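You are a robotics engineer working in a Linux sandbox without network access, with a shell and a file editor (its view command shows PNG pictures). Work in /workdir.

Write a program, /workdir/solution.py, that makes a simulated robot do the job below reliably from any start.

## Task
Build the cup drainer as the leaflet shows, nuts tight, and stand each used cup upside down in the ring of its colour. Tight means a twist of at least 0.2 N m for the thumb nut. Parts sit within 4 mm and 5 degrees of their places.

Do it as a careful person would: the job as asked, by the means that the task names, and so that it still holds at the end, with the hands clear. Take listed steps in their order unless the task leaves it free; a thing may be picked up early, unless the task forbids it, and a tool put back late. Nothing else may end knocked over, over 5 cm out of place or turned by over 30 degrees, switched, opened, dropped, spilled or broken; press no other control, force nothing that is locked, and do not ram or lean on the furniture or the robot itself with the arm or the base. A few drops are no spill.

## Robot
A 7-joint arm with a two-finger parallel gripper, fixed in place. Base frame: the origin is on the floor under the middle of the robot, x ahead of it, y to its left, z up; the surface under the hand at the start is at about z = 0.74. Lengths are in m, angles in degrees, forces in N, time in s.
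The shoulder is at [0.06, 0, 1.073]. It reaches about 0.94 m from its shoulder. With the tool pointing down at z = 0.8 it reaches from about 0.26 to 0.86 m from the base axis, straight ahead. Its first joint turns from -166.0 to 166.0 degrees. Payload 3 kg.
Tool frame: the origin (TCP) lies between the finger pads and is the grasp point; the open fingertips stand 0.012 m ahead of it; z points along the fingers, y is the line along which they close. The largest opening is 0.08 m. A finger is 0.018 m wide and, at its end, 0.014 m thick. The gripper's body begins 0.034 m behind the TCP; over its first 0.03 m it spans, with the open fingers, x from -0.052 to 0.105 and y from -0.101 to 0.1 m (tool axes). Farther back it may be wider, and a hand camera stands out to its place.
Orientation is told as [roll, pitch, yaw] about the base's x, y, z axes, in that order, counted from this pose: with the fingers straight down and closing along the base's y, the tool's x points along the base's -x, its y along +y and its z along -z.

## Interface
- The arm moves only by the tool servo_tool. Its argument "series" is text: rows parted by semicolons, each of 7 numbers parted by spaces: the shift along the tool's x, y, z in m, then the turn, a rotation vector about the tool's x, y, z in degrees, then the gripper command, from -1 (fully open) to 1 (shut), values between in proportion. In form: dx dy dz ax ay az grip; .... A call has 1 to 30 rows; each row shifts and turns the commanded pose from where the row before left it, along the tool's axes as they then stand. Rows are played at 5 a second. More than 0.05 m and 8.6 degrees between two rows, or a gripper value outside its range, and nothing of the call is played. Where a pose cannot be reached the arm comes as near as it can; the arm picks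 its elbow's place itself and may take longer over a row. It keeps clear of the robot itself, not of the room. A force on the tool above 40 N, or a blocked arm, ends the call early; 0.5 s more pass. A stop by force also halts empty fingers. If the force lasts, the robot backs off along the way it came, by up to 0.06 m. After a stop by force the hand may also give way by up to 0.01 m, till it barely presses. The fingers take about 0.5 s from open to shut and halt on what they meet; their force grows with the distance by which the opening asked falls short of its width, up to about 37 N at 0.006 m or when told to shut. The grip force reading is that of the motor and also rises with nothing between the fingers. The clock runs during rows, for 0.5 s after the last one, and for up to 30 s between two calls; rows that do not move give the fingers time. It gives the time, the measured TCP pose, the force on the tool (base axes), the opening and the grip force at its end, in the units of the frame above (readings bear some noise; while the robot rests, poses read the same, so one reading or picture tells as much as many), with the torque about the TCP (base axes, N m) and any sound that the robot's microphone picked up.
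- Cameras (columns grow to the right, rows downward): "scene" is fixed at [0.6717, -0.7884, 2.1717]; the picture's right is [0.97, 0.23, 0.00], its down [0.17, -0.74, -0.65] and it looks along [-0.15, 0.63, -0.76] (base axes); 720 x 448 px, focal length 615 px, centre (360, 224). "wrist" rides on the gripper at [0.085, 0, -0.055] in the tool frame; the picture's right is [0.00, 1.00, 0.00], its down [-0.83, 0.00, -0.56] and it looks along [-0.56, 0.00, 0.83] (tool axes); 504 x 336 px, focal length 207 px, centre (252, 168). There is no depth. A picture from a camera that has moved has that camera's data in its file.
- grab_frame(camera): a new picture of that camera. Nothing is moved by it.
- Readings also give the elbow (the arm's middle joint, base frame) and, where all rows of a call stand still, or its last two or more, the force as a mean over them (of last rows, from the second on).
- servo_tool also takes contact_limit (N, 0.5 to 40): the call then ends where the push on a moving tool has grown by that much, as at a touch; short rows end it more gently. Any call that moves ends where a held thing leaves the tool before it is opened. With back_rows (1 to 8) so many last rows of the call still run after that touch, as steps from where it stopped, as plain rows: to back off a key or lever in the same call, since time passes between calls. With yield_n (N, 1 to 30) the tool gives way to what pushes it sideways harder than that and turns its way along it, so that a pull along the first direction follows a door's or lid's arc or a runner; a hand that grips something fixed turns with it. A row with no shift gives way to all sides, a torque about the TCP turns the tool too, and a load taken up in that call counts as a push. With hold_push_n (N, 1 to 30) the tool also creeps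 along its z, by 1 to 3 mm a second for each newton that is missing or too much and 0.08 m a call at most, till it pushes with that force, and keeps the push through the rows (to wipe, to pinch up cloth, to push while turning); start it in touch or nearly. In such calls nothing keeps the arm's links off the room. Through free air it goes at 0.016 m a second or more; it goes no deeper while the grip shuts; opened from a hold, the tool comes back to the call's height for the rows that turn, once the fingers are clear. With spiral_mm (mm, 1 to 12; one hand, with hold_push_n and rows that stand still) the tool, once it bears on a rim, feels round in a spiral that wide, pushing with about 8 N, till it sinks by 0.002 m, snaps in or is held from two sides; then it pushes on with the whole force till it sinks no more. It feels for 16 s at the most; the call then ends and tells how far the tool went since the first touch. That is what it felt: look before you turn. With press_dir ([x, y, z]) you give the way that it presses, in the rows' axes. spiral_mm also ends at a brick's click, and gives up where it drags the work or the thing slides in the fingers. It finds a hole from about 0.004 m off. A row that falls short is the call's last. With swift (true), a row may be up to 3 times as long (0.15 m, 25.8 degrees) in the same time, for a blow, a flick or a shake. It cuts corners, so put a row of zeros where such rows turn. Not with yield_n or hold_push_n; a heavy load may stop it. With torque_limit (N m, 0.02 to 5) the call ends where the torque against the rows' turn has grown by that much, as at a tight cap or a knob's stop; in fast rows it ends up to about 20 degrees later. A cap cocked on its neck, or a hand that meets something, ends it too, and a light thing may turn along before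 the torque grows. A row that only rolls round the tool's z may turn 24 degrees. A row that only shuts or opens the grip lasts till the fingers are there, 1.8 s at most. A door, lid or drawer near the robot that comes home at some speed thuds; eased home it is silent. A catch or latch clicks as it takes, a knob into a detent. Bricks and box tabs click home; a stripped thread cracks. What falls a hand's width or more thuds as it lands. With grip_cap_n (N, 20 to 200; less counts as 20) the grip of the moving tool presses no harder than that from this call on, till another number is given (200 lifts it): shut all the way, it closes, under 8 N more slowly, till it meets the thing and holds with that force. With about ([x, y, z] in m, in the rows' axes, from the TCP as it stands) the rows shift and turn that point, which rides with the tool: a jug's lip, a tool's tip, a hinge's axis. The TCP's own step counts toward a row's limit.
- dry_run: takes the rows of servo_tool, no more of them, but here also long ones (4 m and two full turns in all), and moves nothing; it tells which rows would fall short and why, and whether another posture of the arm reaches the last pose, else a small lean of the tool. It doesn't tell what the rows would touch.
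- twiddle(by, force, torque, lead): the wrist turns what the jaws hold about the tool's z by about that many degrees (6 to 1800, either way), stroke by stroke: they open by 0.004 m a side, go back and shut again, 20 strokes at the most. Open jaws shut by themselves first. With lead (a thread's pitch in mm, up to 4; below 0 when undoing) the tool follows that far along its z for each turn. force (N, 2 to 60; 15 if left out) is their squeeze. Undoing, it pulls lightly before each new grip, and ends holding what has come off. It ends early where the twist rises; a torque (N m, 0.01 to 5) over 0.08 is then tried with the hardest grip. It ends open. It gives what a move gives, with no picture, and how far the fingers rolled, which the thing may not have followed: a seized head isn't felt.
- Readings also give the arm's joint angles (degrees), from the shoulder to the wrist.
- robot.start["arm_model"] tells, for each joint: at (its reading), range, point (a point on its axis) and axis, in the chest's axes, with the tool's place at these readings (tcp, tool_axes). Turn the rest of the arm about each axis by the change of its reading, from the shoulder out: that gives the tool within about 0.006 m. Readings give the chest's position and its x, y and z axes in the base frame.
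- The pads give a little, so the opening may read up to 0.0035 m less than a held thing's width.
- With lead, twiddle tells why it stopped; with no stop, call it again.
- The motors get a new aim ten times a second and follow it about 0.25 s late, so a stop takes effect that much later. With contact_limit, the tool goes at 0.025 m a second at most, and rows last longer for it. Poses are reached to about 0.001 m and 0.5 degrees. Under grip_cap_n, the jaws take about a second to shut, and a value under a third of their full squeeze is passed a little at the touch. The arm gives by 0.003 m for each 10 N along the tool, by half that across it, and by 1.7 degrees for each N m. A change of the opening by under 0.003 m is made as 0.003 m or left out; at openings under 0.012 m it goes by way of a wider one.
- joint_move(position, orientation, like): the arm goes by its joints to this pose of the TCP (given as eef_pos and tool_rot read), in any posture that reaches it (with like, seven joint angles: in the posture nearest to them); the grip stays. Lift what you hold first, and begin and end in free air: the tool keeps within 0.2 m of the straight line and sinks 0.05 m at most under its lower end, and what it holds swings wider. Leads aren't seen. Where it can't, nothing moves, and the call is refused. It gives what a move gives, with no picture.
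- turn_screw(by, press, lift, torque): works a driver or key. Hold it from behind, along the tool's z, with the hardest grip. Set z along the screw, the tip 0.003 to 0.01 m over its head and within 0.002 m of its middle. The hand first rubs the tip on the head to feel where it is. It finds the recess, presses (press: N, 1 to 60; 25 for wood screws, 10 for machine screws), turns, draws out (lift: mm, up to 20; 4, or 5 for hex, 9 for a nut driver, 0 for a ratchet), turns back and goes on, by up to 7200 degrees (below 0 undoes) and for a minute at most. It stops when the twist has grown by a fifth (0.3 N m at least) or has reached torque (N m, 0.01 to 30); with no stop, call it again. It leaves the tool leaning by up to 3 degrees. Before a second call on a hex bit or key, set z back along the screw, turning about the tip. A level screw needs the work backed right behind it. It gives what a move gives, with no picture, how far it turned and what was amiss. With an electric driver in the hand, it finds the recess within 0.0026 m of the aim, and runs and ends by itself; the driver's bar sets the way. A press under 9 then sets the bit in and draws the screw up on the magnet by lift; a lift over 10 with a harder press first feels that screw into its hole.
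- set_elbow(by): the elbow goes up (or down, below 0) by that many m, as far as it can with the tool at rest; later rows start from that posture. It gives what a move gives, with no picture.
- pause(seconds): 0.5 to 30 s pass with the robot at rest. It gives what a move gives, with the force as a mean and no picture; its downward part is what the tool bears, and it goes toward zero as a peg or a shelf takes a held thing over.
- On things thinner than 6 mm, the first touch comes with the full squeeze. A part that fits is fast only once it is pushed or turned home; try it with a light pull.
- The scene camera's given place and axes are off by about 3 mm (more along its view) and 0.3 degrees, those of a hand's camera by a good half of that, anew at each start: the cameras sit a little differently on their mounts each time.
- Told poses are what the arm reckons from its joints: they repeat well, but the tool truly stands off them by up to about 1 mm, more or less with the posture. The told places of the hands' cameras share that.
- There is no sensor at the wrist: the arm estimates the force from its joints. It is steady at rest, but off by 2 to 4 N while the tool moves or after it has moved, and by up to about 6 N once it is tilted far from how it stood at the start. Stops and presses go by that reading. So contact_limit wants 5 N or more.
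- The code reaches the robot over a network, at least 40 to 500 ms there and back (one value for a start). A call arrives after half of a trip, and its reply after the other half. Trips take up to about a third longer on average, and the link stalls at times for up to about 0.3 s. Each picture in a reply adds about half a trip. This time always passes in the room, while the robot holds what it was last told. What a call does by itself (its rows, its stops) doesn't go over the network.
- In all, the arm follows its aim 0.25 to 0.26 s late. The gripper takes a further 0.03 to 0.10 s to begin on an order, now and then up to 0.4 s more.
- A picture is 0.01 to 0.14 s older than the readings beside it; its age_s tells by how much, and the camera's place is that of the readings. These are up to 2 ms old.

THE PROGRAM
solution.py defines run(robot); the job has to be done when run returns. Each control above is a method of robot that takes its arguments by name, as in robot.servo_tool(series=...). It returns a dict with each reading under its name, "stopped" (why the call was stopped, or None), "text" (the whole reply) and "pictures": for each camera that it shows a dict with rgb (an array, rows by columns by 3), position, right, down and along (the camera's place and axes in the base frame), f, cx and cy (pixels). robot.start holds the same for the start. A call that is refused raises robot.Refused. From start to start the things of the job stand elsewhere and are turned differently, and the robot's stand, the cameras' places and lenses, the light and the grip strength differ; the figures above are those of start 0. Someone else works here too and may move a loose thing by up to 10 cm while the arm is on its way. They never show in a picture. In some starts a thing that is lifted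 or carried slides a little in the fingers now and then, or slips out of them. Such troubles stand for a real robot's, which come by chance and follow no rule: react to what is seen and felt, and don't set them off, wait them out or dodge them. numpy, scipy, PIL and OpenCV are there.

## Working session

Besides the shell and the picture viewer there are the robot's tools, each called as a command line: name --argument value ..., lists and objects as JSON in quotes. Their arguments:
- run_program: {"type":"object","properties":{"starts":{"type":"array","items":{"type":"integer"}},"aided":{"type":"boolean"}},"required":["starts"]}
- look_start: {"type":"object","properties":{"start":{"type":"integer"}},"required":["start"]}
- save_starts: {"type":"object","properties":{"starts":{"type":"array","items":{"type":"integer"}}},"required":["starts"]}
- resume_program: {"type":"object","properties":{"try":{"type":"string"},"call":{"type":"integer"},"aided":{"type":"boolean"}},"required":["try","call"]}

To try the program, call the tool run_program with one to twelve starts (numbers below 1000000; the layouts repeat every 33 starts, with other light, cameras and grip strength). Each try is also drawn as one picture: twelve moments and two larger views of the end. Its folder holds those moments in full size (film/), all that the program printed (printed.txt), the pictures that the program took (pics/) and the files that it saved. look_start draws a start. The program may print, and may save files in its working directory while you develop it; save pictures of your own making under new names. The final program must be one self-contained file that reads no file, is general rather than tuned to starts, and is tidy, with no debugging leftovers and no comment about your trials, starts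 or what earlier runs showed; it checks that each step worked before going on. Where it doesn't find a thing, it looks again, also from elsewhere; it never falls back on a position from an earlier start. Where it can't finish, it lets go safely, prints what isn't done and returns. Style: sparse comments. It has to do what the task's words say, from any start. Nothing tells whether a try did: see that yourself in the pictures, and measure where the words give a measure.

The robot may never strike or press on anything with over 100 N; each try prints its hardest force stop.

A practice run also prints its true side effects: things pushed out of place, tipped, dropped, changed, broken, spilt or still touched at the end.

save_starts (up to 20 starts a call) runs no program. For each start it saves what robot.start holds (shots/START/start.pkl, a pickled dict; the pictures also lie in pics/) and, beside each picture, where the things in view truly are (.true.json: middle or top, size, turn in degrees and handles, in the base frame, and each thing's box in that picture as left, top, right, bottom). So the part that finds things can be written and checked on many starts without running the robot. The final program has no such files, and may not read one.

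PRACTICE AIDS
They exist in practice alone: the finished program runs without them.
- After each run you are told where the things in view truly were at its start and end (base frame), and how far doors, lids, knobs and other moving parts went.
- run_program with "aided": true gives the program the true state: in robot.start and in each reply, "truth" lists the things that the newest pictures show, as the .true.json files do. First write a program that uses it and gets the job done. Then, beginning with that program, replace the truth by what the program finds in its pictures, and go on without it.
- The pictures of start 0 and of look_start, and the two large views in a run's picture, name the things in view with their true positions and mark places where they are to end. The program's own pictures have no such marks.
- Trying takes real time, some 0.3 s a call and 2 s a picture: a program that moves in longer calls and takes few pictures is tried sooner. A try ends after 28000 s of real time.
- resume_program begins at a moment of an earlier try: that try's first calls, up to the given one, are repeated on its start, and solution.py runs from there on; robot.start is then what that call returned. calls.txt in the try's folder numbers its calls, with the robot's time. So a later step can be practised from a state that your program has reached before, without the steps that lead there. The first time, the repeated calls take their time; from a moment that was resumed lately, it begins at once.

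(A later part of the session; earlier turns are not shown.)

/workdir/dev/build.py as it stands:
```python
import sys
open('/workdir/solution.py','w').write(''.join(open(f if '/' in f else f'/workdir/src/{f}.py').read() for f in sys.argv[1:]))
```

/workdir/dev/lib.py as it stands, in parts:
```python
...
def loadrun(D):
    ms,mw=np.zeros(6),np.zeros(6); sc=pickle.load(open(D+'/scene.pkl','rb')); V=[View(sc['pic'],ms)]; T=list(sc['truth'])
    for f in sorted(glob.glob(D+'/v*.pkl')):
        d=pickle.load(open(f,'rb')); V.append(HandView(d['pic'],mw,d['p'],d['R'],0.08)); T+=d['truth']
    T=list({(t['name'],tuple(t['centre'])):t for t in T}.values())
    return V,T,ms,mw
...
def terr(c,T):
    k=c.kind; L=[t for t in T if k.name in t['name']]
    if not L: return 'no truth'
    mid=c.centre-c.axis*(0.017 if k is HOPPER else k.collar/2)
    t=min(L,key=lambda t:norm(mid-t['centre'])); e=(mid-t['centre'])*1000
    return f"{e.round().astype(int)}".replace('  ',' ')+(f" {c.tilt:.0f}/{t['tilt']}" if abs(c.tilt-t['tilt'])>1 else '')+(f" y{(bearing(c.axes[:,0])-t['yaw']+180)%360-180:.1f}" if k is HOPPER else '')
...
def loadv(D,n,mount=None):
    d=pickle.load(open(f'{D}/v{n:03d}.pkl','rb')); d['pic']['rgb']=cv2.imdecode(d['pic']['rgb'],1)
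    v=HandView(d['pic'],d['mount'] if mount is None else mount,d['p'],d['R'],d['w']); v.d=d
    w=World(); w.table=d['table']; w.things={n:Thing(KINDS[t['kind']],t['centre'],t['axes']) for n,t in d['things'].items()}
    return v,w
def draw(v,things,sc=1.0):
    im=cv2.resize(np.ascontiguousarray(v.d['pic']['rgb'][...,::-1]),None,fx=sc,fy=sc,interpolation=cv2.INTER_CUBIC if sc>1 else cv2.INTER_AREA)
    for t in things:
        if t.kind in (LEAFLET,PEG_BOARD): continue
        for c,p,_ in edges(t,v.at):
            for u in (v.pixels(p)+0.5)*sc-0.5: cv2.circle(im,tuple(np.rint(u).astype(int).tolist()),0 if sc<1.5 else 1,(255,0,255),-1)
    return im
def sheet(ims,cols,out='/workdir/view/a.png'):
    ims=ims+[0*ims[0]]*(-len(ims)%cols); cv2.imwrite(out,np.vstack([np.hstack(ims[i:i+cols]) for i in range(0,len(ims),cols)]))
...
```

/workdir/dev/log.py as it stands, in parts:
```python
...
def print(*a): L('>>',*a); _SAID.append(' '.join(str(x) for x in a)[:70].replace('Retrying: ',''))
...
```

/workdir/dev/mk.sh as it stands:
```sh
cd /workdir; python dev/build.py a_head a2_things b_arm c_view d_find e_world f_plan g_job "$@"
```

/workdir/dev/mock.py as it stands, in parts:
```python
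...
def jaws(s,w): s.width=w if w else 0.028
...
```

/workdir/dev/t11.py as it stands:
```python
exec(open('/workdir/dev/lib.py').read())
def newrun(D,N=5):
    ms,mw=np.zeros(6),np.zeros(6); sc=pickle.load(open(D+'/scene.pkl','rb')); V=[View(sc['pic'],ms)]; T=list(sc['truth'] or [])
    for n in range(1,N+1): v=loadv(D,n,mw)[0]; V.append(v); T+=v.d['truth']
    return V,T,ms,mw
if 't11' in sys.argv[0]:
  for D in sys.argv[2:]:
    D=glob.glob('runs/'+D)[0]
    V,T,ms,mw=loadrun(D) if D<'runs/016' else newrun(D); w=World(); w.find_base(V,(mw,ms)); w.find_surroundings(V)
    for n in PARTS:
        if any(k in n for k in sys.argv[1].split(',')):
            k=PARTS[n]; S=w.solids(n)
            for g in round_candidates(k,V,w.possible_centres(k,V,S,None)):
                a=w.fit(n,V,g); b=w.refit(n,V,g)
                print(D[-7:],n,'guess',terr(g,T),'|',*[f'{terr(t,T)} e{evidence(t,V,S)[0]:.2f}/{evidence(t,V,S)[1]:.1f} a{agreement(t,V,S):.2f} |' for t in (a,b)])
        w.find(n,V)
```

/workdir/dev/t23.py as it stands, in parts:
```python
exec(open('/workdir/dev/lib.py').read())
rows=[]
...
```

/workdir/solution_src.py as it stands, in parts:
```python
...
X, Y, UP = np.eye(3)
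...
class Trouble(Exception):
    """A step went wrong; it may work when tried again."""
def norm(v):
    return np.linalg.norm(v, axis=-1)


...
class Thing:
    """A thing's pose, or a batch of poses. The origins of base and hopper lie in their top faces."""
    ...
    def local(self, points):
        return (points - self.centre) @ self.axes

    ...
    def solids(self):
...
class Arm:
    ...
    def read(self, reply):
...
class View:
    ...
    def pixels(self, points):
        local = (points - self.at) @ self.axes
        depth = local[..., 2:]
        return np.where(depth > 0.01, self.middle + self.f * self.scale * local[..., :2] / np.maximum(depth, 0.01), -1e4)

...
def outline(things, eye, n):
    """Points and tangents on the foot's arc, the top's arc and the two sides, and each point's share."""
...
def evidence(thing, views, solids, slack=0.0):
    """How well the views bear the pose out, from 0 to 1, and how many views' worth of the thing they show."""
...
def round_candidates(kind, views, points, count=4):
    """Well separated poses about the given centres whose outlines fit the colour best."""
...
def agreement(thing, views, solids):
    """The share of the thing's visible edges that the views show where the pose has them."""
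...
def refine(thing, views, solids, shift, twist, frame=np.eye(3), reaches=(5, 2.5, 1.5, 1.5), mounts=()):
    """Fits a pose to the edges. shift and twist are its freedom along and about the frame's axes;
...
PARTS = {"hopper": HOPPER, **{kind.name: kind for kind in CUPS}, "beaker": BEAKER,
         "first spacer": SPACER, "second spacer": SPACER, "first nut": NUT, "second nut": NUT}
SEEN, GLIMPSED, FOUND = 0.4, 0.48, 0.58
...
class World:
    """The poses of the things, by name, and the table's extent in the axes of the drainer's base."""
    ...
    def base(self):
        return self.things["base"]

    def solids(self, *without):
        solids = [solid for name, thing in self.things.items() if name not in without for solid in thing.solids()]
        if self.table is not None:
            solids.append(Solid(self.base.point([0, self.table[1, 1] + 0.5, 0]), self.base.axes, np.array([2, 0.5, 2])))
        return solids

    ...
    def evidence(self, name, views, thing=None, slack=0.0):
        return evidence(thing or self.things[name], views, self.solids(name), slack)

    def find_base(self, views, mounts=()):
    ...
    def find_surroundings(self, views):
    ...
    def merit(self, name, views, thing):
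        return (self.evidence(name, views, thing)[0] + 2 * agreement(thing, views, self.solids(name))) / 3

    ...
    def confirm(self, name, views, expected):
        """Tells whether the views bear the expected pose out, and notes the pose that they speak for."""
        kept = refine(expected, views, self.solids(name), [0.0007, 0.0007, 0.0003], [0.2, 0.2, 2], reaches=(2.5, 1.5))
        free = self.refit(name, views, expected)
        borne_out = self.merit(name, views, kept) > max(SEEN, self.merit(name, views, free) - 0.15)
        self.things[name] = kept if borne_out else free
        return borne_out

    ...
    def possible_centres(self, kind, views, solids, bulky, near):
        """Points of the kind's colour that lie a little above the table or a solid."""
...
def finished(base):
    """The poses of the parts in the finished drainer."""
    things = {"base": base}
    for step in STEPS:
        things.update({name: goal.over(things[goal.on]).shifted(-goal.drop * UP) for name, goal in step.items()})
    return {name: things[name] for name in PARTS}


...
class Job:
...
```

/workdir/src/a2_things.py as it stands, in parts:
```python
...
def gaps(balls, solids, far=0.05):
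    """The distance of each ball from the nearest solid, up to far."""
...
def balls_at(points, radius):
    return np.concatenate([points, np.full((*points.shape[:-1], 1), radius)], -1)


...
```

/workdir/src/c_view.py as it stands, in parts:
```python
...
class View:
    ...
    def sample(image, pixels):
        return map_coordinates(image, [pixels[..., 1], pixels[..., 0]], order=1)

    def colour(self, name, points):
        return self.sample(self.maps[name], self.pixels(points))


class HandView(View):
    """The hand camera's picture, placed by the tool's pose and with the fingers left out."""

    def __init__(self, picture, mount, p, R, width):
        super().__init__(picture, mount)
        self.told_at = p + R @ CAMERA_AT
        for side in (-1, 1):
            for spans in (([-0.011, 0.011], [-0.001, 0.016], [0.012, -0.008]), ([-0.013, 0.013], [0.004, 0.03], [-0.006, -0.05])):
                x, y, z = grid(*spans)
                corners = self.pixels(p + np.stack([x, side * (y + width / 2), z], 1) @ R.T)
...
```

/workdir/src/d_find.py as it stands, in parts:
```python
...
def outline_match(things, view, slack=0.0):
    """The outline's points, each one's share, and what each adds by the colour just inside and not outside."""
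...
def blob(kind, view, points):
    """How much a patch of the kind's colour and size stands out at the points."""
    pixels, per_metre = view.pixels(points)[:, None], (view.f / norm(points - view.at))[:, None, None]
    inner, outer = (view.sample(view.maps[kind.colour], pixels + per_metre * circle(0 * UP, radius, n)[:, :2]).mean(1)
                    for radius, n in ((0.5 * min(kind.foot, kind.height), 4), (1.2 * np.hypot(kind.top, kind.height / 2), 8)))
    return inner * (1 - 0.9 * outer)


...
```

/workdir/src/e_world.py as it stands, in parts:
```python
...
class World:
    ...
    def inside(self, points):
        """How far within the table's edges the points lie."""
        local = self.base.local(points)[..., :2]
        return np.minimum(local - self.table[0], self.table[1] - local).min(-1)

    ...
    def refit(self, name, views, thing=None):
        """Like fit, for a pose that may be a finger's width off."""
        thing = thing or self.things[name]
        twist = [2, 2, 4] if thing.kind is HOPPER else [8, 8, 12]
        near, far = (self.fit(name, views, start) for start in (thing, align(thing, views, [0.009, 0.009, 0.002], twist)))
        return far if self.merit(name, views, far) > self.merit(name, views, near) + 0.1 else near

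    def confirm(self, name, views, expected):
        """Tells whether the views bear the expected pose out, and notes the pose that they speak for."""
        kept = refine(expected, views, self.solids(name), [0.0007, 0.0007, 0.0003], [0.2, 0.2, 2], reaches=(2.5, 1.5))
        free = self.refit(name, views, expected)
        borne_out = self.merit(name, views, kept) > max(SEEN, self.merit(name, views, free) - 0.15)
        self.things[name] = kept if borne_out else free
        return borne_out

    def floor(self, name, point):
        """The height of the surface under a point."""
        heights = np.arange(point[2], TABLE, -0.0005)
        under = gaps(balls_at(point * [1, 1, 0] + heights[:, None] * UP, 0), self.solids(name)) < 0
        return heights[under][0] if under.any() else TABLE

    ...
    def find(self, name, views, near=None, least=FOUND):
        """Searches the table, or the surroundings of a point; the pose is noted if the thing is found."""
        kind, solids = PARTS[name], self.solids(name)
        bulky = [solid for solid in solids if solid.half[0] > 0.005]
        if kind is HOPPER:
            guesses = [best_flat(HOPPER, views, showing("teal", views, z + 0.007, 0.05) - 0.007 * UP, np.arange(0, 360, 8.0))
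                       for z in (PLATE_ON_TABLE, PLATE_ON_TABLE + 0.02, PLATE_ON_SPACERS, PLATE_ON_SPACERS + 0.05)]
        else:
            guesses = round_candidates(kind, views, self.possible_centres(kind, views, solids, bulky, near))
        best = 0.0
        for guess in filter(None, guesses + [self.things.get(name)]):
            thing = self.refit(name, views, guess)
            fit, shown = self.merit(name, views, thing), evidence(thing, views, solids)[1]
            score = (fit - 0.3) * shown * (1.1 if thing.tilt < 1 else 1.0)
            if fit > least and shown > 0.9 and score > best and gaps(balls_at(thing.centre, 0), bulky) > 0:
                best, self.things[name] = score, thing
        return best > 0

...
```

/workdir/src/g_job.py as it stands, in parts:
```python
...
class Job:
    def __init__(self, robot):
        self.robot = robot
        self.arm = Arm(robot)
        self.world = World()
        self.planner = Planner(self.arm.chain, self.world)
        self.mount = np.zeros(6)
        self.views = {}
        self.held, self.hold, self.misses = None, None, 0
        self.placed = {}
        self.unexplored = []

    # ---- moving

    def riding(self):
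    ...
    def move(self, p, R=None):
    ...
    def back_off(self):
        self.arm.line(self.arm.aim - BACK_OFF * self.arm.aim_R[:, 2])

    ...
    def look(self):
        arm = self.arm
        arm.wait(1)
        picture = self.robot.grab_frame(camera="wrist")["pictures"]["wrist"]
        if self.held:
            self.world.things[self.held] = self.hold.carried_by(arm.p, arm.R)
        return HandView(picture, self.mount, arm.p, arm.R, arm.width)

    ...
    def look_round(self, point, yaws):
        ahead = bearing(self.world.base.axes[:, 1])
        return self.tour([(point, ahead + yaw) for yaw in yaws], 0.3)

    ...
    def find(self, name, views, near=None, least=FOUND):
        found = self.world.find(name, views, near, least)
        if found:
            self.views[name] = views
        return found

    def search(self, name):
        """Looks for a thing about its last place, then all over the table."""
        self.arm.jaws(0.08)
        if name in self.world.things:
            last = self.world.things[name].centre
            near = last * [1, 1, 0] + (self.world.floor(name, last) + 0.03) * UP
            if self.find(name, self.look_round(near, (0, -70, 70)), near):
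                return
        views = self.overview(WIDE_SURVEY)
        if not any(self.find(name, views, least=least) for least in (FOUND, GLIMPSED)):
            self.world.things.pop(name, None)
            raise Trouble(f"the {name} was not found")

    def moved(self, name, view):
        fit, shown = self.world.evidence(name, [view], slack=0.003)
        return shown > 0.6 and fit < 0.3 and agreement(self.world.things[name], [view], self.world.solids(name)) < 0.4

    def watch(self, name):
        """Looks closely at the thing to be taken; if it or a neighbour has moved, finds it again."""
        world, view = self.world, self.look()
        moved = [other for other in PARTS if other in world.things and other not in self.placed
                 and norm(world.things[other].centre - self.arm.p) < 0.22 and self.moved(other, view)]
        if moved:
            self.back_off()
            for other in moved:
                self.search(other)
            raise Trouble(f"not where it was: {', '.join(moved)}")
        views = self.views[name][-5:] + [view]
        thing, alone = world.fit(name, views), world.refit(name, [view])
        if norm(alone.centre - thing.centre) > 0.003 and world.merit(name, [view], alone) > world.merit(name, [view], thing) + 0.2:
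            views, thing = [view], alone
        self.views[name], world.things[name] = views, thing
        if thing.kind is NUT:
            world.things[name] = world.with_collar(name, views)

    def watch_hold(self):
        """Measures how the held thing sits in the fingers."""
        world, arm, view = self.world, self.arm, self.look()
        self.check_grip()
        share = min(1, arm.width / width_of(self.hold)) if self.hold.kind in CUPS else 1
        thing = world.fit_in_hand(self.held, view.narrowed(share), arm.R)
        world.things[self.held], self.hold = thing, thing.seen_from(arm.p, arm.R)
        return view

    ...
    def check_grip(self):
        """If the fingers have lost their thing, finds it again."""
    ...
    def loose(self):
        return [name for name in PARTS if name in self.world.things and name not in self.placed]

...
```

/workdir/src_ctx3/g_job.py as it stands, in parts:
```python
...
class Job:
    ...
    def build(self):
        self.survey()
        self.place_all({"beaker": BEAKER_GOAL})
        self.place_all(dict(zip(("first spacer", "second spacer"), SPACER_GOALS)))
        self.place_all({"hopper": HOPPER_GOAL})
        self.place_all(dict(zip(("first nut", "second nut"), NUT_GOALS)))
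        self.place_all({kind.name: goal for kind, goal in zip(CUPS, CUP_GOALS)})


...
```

```bash
cd /workdir; python - <<'E'
import re
s=open('src/g_job.py').read()
s=s.replace('''        self.unexplored = []

    # ---- moving''','''        self.unexplored = []
        self.rechecked = set()

    # ---- moving''')
s=s.replace('''            if self.find(name, self.look_round(near, (0, -70, 70)), near):
                return
''','''            views = self.look_round(near, (0, -70, 70))
            for other in self.loose():
                if other != name and self.moved(other, views):
                    self.find(other, views, self.world.things[other].centre)
            if self.find(name, views, near):
                return
''')
old=s[s.index('    def moved(self'):s.index('        views = self.views[name][-5:]')]
new='''    def moved(self, name, views):
        world = self.world
        fit, shown = world.evidence(name, views, slack=0.003)
        return shown > (0.15 if name == "hopper" else 0.35) and fit < 0.35 and agreement(world.things[name], views, world.solids(name)) < 0.3

    def watch(self, name):
        """Looks closely at the thing to be taken; if it or a neighbour has moved, finds it again."""
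        world, view = self.world, self.look()
        moved = {other: world.things[other].centre for other in self.loose() if other not in self.rechecked
                 and norm(world.things[other].centre - self.arm.p) < 0.28 and self.moved(other, [view])}
        if moved:
            self.back_off()
            for other, last in moved.items():
                self.search(other)
                if norm(world.things[other].centre - last) < 0.006:
                    self.rechecked.add(other)
            raise Trouble(f"not where it was: {', '.join(moved)}")
'''
s=s.replace(old,new)
s=s.replace('''        if norm(alone.centre - thing.centre) > 0.003 and world.merit(name, [view], alone) > world.merit(name, [view], thing) + 0.2:
''','''        better = world.merit(name, [view], alone) > max(SEEN, world.merit(name, [view], thing) + 0.2)
        if better and norm(alone.centre - thing.centre) > 0.003:
''')
s=s.replace('''        self.check_grip()
        self.move(arm.aim + lift * UP)''','''        self.rechecked.clear()
        self.check_grip()
        self.move(arm.aim + lift * UP)''')
open('src/g_job.py','w').write(s)
E
cat > dev/t21.py <<'E'
exec(open('/workdir/dev/lib.py').read())
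D='runs/022_start8'
ims=[];V=[]
for n in (17,19,20,21):
    v,w=loadv(D,n); V.append(v)
    if n==17: w0=w
name=[k for k in ('first spacer','second spacer') if abs(w0.base.local(w0.things[k].centre)[1])<0.005][0]
exp=finished(w0.base)[name]
print(name,terr(exp,V[0].d['truth']))
print(w0.confirm(name,V[:1],exp),terr(w0.things[name],V[0].d['truth']), w0.merit(name,V[:1],exp),w0.merit(name,V[:1],w0.things[name]))
a=w0.things[name]
print(w0.confirm(name,V[1:],exp),terr(w0.things[name],V[0].d['truth']), w0.merit(name,V[1:],exp),w0.merit(name,V[1:],w0.things[name]))
w0.find(name,V[1:],exp.centre); b=w0.things[name]; print(terr(b,V[0].d['truth']),w0.merit(name,V[1:],b))
for v,t in zip(V,(a,b,b,b)):
    im=draw(v,[t],3); c=(v.pixels(exp.centre)*3).astype(int); im=cv2.copyMakeBorder(im,250,250,250,250,0); ims.append(im[c[1]:c[1]+500,c[0]+75:c[0]+425])
sheet(ims,4)
E
python dev/t21.py
```

```text
first spacer [ 0 -1 0]
False [-4 -2 2] 9/0 0.623968510317243 0.7868620124762339
True [ 0 -1 0] 0.6970824472928165 0.7134144117701875
[ 0 -1 0] 0.7125429351077309
```

View /workdir/view/a.png

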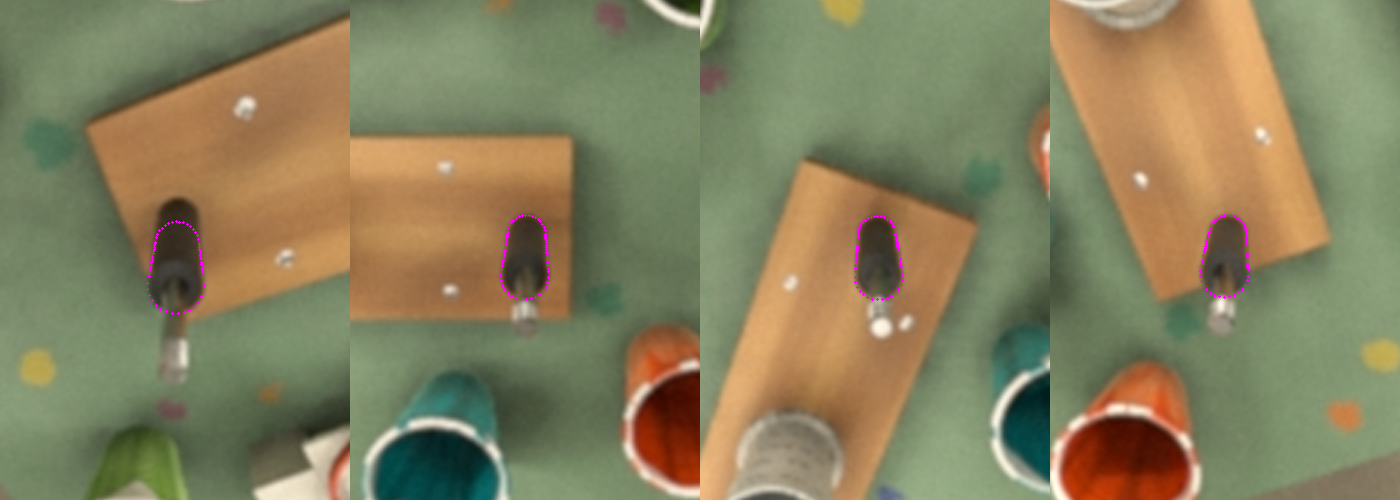

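```bash
cd /workdir; python - <<'E'
s=open('src/e_world.py').read()
old=s[s.index('    def confirm('):s.index('    def floor(')]
new='''    def confirm(self, name, views, expected):
        """Notes the expected pose, slightly corrected, and tells whether the views bear it out."""
        kept = refine(expected, views, self.solids(name), [0.0007, 0.0007, 0.0003], [0.2, 0.2, 2], reaches=(2.5, 1.5))
        self.things[name] = kept
        return self.merit(name, views, kept) > max(SEEN, self.merit(name, views, self.refit(name, views, expected)) - 0.15)

'''
open('src/e_world.py','w').write(s.replace(old,new))
E
cat dev/t4.py; cat dev/mock.py; ls runs | tr '\n' ' ' | cut -c1-1500
```

```text
exec(open('/workdir/dev/t11.py').read())
for D in sum([sorted(glob.glob('runs/'+a)) for a in sys.argv[1:]],[]):
    if D.endswith('015_start14'): continue
    V,T,ms,mw=loadrun(D) if D<'runs/016' else newrun(D); t0=time.time(); w=World()
    assert w.find_base(V,(mw,ms)); w.find_surroundings(V); out=D[5:].replace('start','')
    for n in PARTS:
        if w.find(n,V): e=terr(w.things[n],T); out+=f"|{PARTS[n].name[:2]} {w.merit(n,V,w.things[n]):.2f}"+(e if max(abs(int(x)) for x in e.split(']')[0][1:].split())>2 or '/' in e else '')
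        else: out+=f'|{n} NONE'
    second=[]
    for k in (BEAKER,SPACER,NUT,*CUPS):
        PARTS['x']=k; S=w.solids(); second.append(max([w.merit('x',V,t)*(evidence(t,V,S)[1]>0.9) for t in [w.refit('x',V,g) for g in round_candidates(k,V,w.possible_centres(k,V,S,None))]]+[0])); del PARTS['x']
    print(out,'false',np.round(second,2),round(time.time()-t0),flush=True)
exec(open('/workdir/dev/lib.py').read())
REAL=(World.refit,World.merit,World.evidence)
class R0:
    Refused=KeyError
    def __init__(s,P): s.start=P
def go(s,p,R):
    q,ok=s.chain.solve(p[None],R[None],s.q[None].astype(float)); 
    if not ok[0]: OUT.append('UNREACH')
    s.q=q[0]; s.p=s.aim=p; s.R=s.aim_R=R
Arm.line=lambda s,p,R=None,**k: go(s,p,s.aim_R if R is None else R) or ('torque' if 'torque_limit' in k else None)
def sw(s,ps,Rs,q): s.q=q; s.p=s.aim=ps[-1]; s.R=s.aim_R=Rs[-1]
Arm.swing=sw; Arm.wait=lambda s,n=2: None; Arm.twiddle=lambda s,**k:'torque'
def jaws(s,w): s.width=w if w else 0.028
Arm.jaws=jaws
Job.look=lambda s: (s.held and s.world.things.__setitem__(s.held,s.hold.carried_by(s.arm.p,s.arm.R)),None)[1]
Job.watch=lambda s,n: None; Job.watch_hold=lambda s: s.look(); Job.check_grip=lambda s: None
World.sighted=lambda s,n,v: s.things[n]; World.refit=lambda s,n,V,t=None: t or s.things[n]; World.merit=lambda *a:1; World.evidence=lambda *a,**k:(1,1)
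Job.search=lambda s,n: OUT.append('search')
_p=Job.put; _t=Job.take
def put(s,g):
    _p(s,g); OUT.append(f"{angle(s.arm.R[:,2],-UP):.0f}"+('' if g.rise else f"@{g.pose.centre[0]:.2f},{g.pose.centre[1]:.2f}"))
def take(s,n,h,a,l): OUT.append(f"|{n.split()[-1][:2] if 'cup' not in n else n[0].upper()}{angle(a.R[:,2],-UP):.0f}"+(f"c{a.cost:.0f}" if a.cost>4 else '')); _t(s,n,h,a,l)
Job.put=put; Job.take=take
_print=print
def print(*a): OUT.append('['+' '.join(map(str,a))[10:50]+']') if 'built' not in str(a) else 0
def survey(job):
    DD=[d for d in glob.glob(f'/workdir/runs/015_start{job.s}') if job.s!=14]
    if DD:
        V,T,ms,mw=loadrun(DD[0]); w=job.world; M=(World.refit,World.merit,World.evidence); World.refit,World.merit,World.evidence=REAL
        w.find_base(V,(mw,ms)); w.find_surroundings(V)
        for n in PARTS:
            if not w.find(n,V): OUT.append('no '+n)
            elif PARTS[n] is NUT and w.things[n].tilt>30: w.things[n]=w.with_collar(n,V)
        World.refit,World.merit,World.evidence=M
        return
    P=job.robot.start; w=job.world; v=View(P['pictures']['scene'],np.zeros(6)); v.__class__=HandView
    w.find_base([v]); w.find_surroundings([v]); w.table=np.array([[-0.315,-0.235],[0.885,0.565]])
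    T=json.load(open(f'/workdir/shots/{job.s}/pics/000_scene.true.json')); T=T if isinstance(T,list) else T['things']
    for n,k in PARTS.items():
        c=[t for t in T if k.name in t['name']]
        if not c: OUT.append('no '+n); continue
        t=c[-1 if 'second' in n else 0]; ax=turn(UP,t['yaw']) if k is HOPPER else np.eye(3)
        th=Thing(k,np.array(t['centre'])+UP*(0.017 if k is HOPPER else k.collar/2),ax)
        if t.get('tilt'):
            o=[Thing(k,np.array(t['centre']),axes_about(turn(heading(a),float(t['tilt']))@UP)) for a in np.arange(0,360,10.)]
            th=max(o,key=lambda x:evidence(x,[v],[],0.002)[0])
        w.things[n]=th
Job.survey=survey
for s in map(int,sys.argv[1:] if __name__=="__main__" and "mock" in sys.argv[0] else []):
    OUT=[]; t0=time.time(); Job.s=s; run(R0(pickle.load(open(f'/workdir/shots/{s}/start.pkl','rb')))); _print(s,' '.join(OUT).replace(' |','|')[:520],round(time.time()-t0),flush=True)
002_start1 004_start8 005_start3 006_start3 007_start3 008_start3 009_start3 010_start3 011_start3 012_start3 013_start3 014_start0 015_start14 015_start15 015_start16 015_start18 015_start22 015_start25 015_start26 015_start27 015_start28 015_start30 015_start31 015_start4 016_start3 017_start3 018_start3 019_start0 019_start13 019_start29 019_start9 020_start0 020_start13 020_start2 020_start20 020_start29 020_start9 021_start1 021_start2 021_start3 021_start6 021_start7 021_start8 022_start1 022_start2 022_start3 022_start6 022_start8 
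```

```bash
cd /workdir; python - <<'E'
s=open('dev/t4.py').read()
s=s.replace("w.possible_centres(k,V,S,None)","w.possible_centres(k,V,S,[x for x in S if x.half[0]>0.005],None)")
open('dev/t4.py','w').write(s)
s=open('dev/mock.py').read()
s=s.replace("Job.search=lambda","World.confirm=lambda s,n,V,e: s.things.__setitem__(n,e) or True; Job.grip_gently=lambda s,w: s.arm.jaws(w)\nJob.search=lambda")
open('dev/mock.py','w').write(s)
E
(python dev/t4.py '015_start1*' '015_start2[25]' > /tmp/a1.txt 2>&1 &) ; python dev/t4.py '015_start2[678]' '015_start[34]*' '022_start[68]'; sleep 20; cat /tmp/a1.txt
```

```text
015_26|ho 0.83|or 0.79|te 0.77|gr 0.76|be 0.83|sp 0.92|sp 0.86|nu 0.94|nu 0.88 false [0.37 0.86 0.93 0.2  0.77 0.33] 46
015_27|ho 0.79|or 0.68|te 0.79|gr 0.78|be 0.84|sp 0.75|sp 0.69|nu 0.92[-1 0 0] 8/0|nu 0.88 false [0.36 0.36 0.91 0.23 0.34 0.32] 46
015_28|ho 0.83|or 0.69|te 0.77|gr 0.78|beaker NONE|sp 0.87|sp 0.87|nu 0.84[0 0 0] 0/13|nu 0.90 false [0.35 0.37 0.83 0.24 0.23 0.18] 48
015_30|ho 0.87|or 0.76|te 0.78|gr 0.73|be 0.94|sp 0.93|sp 0.93|nu 0.88|second nut NONE false [0.57 0.92 0.88 0.3  0.26 0.31] 51
015_31|ho 0.82|or 0.70|te 0.79|gr 0.69|be 0.73|sp 0.83|sp 0.77|nu 0.92|second nut NONE false [0.33 0.74 0.91 0.28 0.3  0.26] 47
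015_4|ho 0.85|or 0.73|te 0.77|gr 0.81|beaker NONE|sp 0.86|sp 0.82[-1 -2 0] 92/90|nu 0.93|nu 0.92 false [0.43 0.34 0.92 0.29 0.32 0.2 ] 43
022_6|ho 0.78|or 0.65|te 0.76|gr 0.74|be 0.79|sp 0.88|sp 0.88|nu 0.94|nu 0.79 false [0.3  0.3  0.93 0.25 0.24 0.23] 39
022_8|ho 0.76|or 0.79|te 0.76|gr 0.75|be 0.82|sp 0.73|sp 0.68|nu 0.89|nu 0.81 false [0.32 0.73 0.87 0.28 0.35 0.27] 41
015_15|ho 0.85|or 0.80|te 0.80|gr 0.77|be 0.79|sp 0.85|sp 0.82|nu 0.95|nu 0.76[ 3 -4 -3] 7/90 false [0.39 0.73 0.94 0.22 0.22 0.18] 48
015_16|ho 0.86|or 0.75|te 0.80|gr 0.81[0 0 3]|beaker NONE|sp 0.84|sp 0.86|nu 0.87|nu 0.67[0 1 0] 11/19 false [0.31 0.35 0.87 0.21 0.32 0.27] 44
015_18|ho 0.82|or 0.73|te 0.71|gr 0.72|beaker NONE|sp 0.83|sp 0.84|nu 0.85|second nut NONE false [0.56 0.83 0.84 0.25 0.26 0.35] 46
015_22|ho 0.84|or 0.78|te 0.77|gr 0.83|be 0.90|sp 0.90|second spacer NONE|nu 0.93|nu 0.93 false [0.32 0.9  0.92 0.25 0.31 0.28] 47
015_25|ho 0.82|or 0.70|te 0.73|gr 0.77|be 0.86|sp 0.86|sp 0.80|nu 0.90|nu 0.89 false [0.23 0.8  0.89 0.24 0.34 0.3 ] 47
```

```bash
cd /workdir; cat > dev/t24.py <<'E'
exec(open('/workdir/dev/t11.py').read())
for D,name in (('015_start28','beaker'),('015_start4','beaker'),('015_start30','second nut'),('015_start22','second spacer')):
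    V,T,ms,mw=loadrun('runs/'+D); w=World(); w.find_base(V,(mw,ms)); w.find_surroundings(V)
    for n in PARTS:
        if n==name: break
        w.find(n,V)
    k=PARTS[name]; S=w.solids(name); B=[x for x in S if x.half[0]>0.005]
    print(D,name,[(t['centre'],t['tilt']) for t in T if k.name in t['name']])
    for g in round_candidates(k,V,w.possible_centres(k,V,S,B,None)):
        t=w.refit(name,V,g); print('  ',terr(g,T),'->',terr(t,T),round(w.merit(name,V,t),2),np.round(evidence(t,V,S),2),gaps(balls_at(t.centre,0),B))
E
python dev/t24.py; diff <(grep -A12 "^def hidden" src_ctx3/a2_things.py) <(grep -A8 "^def hidden" src/a2_things.py)
```

```text
015_start28 beaker [([0.582, 0.192, 0.775], 0)]
   [-151 281  39] 180/0 -> [-151 281  39] 170/0 0.21 [0.19 3.74] 0.02391790312975382
   [153 345  9] 86/0 -> [154 342  6] 87/0 0.35 [0.4  4.77] 0.020475850015977425
   [153 345  9] 86/0 -> [152 346  6] 82/0 0.35 [0.42 5.05] 0.020066788268158893
   [-94 225 39] 180/0 -> [-92 225 39] 173/0 0.21 [0.14 3.56] 0.024412946599737733
015_start4 beaker [([0.556, 0.102, 0.775], 0)]
   [122 391  9] 86/0 -> [119 393  6] 85/0 0.28 [0.3  5.38] 0.02257349962638929
   [101 412  9] 86/0 -> [108 417  5] 81/0 0.43 [0.45 4.41] 0.016157398020413022
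   [101 412  9] 86/0 -> [100 426  4] 85/0 0.38 [0.44 4.57] 0.01675183619701416
   [129 384  9] 86/0 -> [129 395 -1] 98/0 0.38 [0.45 4.82] 0.011391443365953102
015_start30 second nut [([0.211, 0.197, 0.747], 0), ([0.669, 0.415, 0.747], 0)]
   [ -4 -12 12] -> [ 0 -1 2] 0.88 [0.83 4.56] -0.00496961849722905
   [ -5 -14 14] 90/0 -> [-1 -2 3] 86/0 0.81 [0.8  3.24] -0.005425393996931958
   [ -6 -13 14] 90/0 -> [-2 -4 5] 87/0 0.79 [0.83 3.4 ] -0.0038663891291956356
   [ -5 -10 14] 90/0 -> [-2 -3 7] 79/0 0.65 [0.67 3.98] -0.0010654385083924836
015_start22 second spacer [([0.678, -0.312, 0.752], 86), ([0.861, 0.043, 0.777], 0)]
   [ 21 29 -27] 90/0 -> [ 16 25 -28] 89/0 0.35 [0.23 3.32] 0.019772136184720734
   [15 18 6] 46/0 -> [14 19 6] 43/0 0.36 [0.4  3.46] 0.013665149885972646
   [-72  7 -5] 46/0 -> [-74  8 -5] 43/0 0.33 [0.46 5.84] 0.02083363701418979
   [15 18 -5] -> [1 0 1] 0.9 [0.83 6.  ] -0.009862089647069458
2,3c2
<     """Which of the points lie behind a solid."""
<     steps = np.geomspace(0.006, 0.4, 40)[:, None]
---
>     """Which of the points lie within a solid, behind it or nearly so."""
5,6c4,6
<     probes = points[..., None, :] + np.minimum(steps, norm(rays)[..., None]) * unit(rays)
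<     return gaps(balls_at(probes, 0), solids, 0.001).min(-1) < 0
---
>     steps = np.minimum(np.geomspace(0.004, 0.4, 42)[:, None], norm(rays)[..., None])
>     probes = np.concatenate([points[..., None, :] + steps * unit(rays), np.minimum(0.05 * steps, 0.004)], -1)
>     return gaps(probes, solids, 0.001).min(-1) < 0
10,13d9
<     x, y = grid(xs, ys)
<     return np.stack([x, y, 0 * x + z], 1)
< 
< 
```

```bash
cd /workdir; cat > dev/t24.py <<'E'
exec(open('/workdir/dev/t11.py').read())
for D,name in (('015_start28','beaker'),('015_start4','beaker')):
    V,T,ms,mw=loadrun('runs/'+D); w=World(); w.find_base(V,(mw,ms)); w.find_surroundings(V)
    for n in PARTS:
        if n==name: break
        w.find(n,V)
    k=PARTS[name]; S=w.solids(name); B=[x for x in S if x.half[0]>0.005]
    c=np.array([t['centre'] for t in T if k.name in t['name']][0])
    P=w.possible_centres(k,V,S,B,None); d=norm(P-c); i=np.argsort(d)[:3]
    cover=sum(blob(k,v,P) for v in V)
    print(len(P),d[i],cover[i],[(cover>x).sum() for x in cover[i]],np.sort(cover)[::-1][[0,100,800]], w.table, w.inside(c))
    print([blob(k,v,c[None])[0].round(2) for v in V])
    t=Thing(k,c,np.eye(3)); print(w.merit(name,V,t),sum(np.maximum(0,outline_match(t,v,0.3*k.foot)[2].sum(-1)) for v in V))
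E
python dev/t24.py; grep -n -A22 "def round_candidates" src_ctx3/d_find.py | head -40; grep -n -A16 "def possible_centres" src_ctx3/e_world.py
```

```text
5337 [0.0088 0.0094 0.012 ] [0.6974 0.6297 0.9472] [np.int64(4175), np.int64(4394), np.int64(3326)] [4.4207 3.4021 2.1717] [[-0.3  -0.22]
 [ 0.87  0.58]] 0.04751469271105557
[np.float32(0.84), np.float32(0.0), np.float32(0.0), np.float32(0.0), np.float32(0.0), np.float32(0.0)]
0.8722839633987803 1.4161240887378008
6514 [0.0073 0.0097 0.0099] [0.8667 0.9973 0.8295] [np.int64(4255), np.int64(3717), np.int64(4402)] [4.7759 3.3813 1.9367] [[-0.3  -0.22]
 [ 0.87  0.58]] 0.017229567838510568
[np.float32(0.95), np.float32(0.0), np.float32(0.0), np.float32(0.0), np.float32(0.0), np.float32(0.0)]
0.8782213296209918 0.9999999999999998
132:def round_candidates(kind, views, points, count=4):
133-    """Well separated poses about the given centres whose outlines fit the colour best."""
134-    cover = sum(view.colour(kind.colour, points + offset) for view in views
135-                for offset in 0.5 * kind.foot * np.array([X, -X, Y, -Y])) / 4
136-    order = np.argsort(-cover)[:800]
137-    points = points[order[cover[order] > 0.5 * min(2, len(views))]]
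138-    axes = trial_axes(kind)
139-    which, turned = grid(np.arange(len(points)), np.arange(len(axes)))
140-    things = Thing(kind, points[which], axes[turned])
141-    things = things[things.centre[:, 2] - kind.depth(things.axis[:, 2]) > TABLE - 0.006]
142-    if not len(things.centre):
143-        return []
144-    scores = sum(np.maximum(0, outline_match(things, view, 0.3 * kind.foot)[2].sum(-1)) for view in views)
145-    scores *= np.where(things.tilt < 1, 1.2, 1.0)
146-    found = []
147-    while len(found) < count and scores.max() > 0.3:
148-        found.append(things[np.argmax(scores)])
149-        scores[(norm(things.centre - found[-1].centre) < 0.025) & (angle(things.axis, found[-1].axis) < 40)] = 0
150-    return found
151-
152-
153-# ---------------------------------------------------------------- fitting poses to edges
154-
109:    def possible_centres(self, kind, views, solids, near):
110-        """Points of the kind's colour that lie a little above the table or a solid."""
111-        step, least = min(0.01, 0.55 * kind.foot), min(kind.foot, kind.height / 2)
112-        low, high = self.table if near is None else self.base.local(near)[:2] + [[-0.14], [0.14]]
113-        level = self.base.point(patch(np.arange(low[0], high[0], step), np.arange(low[1], high[1], step), 0))
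114-        level = level[(norm(level[:, :2]) < 1.1) & (self.inside(level) > -0.01)]
115-        points = np.vstack([level + (z - BASE_TOP) * UP for z in np.arange(TABLE + least, 0.93, step)])
116-        points = points[sum(view.colour(kind.colour, points) for view in views) > 0.7]
117-        beneath = balls_at(points - kind.height / 2 * UP, 0)
118-        borne = np.minimum(gaps(beneath, solids), beneath[:, 2] - TABLE) < 0.012
119-        return points[borne & (gaps(balls_at(points, 0.6 * least), solids) > 0)]
```

```bash
cd /workdir; python - <<'E'
s=open('src/c_view.py').read()
s=s.replace('''        return self.sample(self.maps[name], self.pixels(points))
''','''        return self.sample(self.maps[name], self.pixels(points))

    def without(self, colour, things):
        """The view with the colour blotted out where these round things account for it."""
        view = copy(self)
        view.maps = {**self.maps, colour: self.maps[colour].copy()}
        for thing in things:
            pixels = self.pixels(outline(thing, self.at, 8)[0])
            if thing.kind.colour == colour and np.abs(pixels).max() < 2000:
                cv2.fillConvexPoly(view.maps[colour], cv2.convexHull(np.rint(pixels).astype(np.int32)), 0)
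        return view
''')
open('src/c_view.py','w').write(s)
s=open('src/e_world.py').read()
s=s.replace('''            guesses = round_candidates(kind, views, self.possible_centres(kind, views, solids, bulky, near))
''','''            alike = [thing for other, thing in self.things.items() if other != name and thing.kind.colour == kind.colour]
            rest = [view.without(kind.colour, alike) for view in views]
            guesses = round_candidates(kind, rest, self.possible_centres(kind, rest, solids, bulky, near))
''')
open('src/e_world.py','w').write(s)
s=open('src/c_view.py').read()
s=s.replace("if thing.kind.colour == colour and np.abs(pixels).max() < 2000:","if np.abs(pixels).max() < 2000:")
open('src/c_view.py','w').write(s)
s=open('dev/t4.py').read()
a=s.index("        PARTS['x']=k"); b=s.index("    print(out")
s=s[:a]+"        PARTS['x']=k; ok=w.find('x',V,least=0.3); second.append(w.merit('x',V,w.things['x']) if ok else 0); w.things.pop('x',0); del PARTS['x']\n"+s[b:]
open('dev/t4.py','w').write(s)
E
(python dev/t4.py '015_start1*' '015_start2[25]' > /tmp/a1.txt 2>&1 &) ; python dev/t4.py '015_start2[678]' '015_start[34]*' '022_start[68]'; cat /tmp/a1.txt
```

```text
015_26|ho 0.83|or 0.79|te 0.77|gr 0.76|be 0.83|sp 0.92|sp 0.86|nu 0.94|nu 0.88 false [0.37 0.   0.51 0.   0.   0.33] 38
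015_27|ho 0.79|or 0.68|te 0.79|gr 0.78|be 0.84|sp 0.75|sp 0.69|nu 0.92[-1 0 0] 8/0|nu 0.88 false [0.36 0.31 0.   0.   0.   0.  ] 44
015_28|ho 0.83|or 0.69|te 0.77|gr 0.78|beaker NONE|sp 0.87|sp 0.87|nu 0.84[0 0 0] 0/13|nu 0.90 false [0.35 0.37 0.35 0.   0.   0.  ] 45
015_30|ho 0.87|or 0.76|te 0.78|gr 0.73|be 0.94|sp 0.93|sp 0.93|nu 0.88|second nut NONE false [0.57 0.   0.   0.3  0.   0.31] 48
015_31|ho 0.82|or 0.70|te 0.79|gr 0.69|be 0.73|sp 0.83|sp 0.77|nu 0.92|second nut NONE false [0.33 0.34 0.31 0.   0.   0.  ] 40
015_4|ho 0.85|or 0.73|te 0.77|gr 0.81|beaker NONE|sp 0.86|sp 0.82[-1 -2 0] 92/90|nu 0.93|nu 0.92 false [0.43 0.   0.34 0.   0.   0.  ] 33
022_6|ho 0.78|or 0.65|te 0.76|gr 0.74|be 0.79|sp 0.88|sp 0.88|nu 0.94|nu 0.79 false [0 0 0 0 0 0] 33
022_8|ho 0.76|or 0.79|te 0.76|gr 0.75|be 0.82|sp 0.73|sp 0.68|nu 0.89|nu 0.81 false [0.32 0.45 0.6  0.35 0.35 0.  ] 34
015_15|ho 0.85|or 0.80|te 0.80|gr 0.77|be 0.79|sp 0.85|sp 0.82|nu 0.95|nu 0.81[-1 -1 1] 87/90 false [0.39 0.34 0.4  0.   0.   0.  ] 40
015_16|ho 0.86|or 0.75|te 0.80|gr 0.81[0 0 3]|beaker NONE|sp 0.84|sp 0.86|nu 0.86|nu 0.67[0 1 0] 11/19 false [0.31 0.34 0.35 0.   0.   0.  ] 41
015_18|ho 0.82|or 0.73|te 0.71|gr 0.72|beaker NONE|sp 0.83|sp 0.84|nu 0.85|second nut NONE false [0.48 0.34 0.   0.   0.   0.31] 44
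015_22|ho 0.84|or 0.78|te 0.77|gr 0.83|be 0.90|sp 0.90|second spacer NONE|nu 0.93|nu 0.93 false [0.32 0.81 0.52 0.   0.   0.  ] 44
015_25|ho 0.82|or 0.70|te 0.73|gr 0.77|be 0.86|sp 0.86|sp 0.80|nu 0.90|nu 0.89 false [0.   0.31 0.31 0.   0.31 0.  ] 41
```

```bash
cd /workdir; sh dev/mk.sh dev/log.py; python dev/mock.py 1 2>&1 | tail -5
```

```text
1 |be0 0|sp0 0|sp0 0|T0 0@0.36,-0.14|ho0 0|nu0 0|nu10 10|G30 50@0.52,-0.10|G50 50@0.38,0.06|G0 0|T40 40@0.36,-0.14|T50 50@0.38,0.06|T0 0|O30 50@0.36,-0.14|O50 50@0.38,0.06|O0 0 66
```

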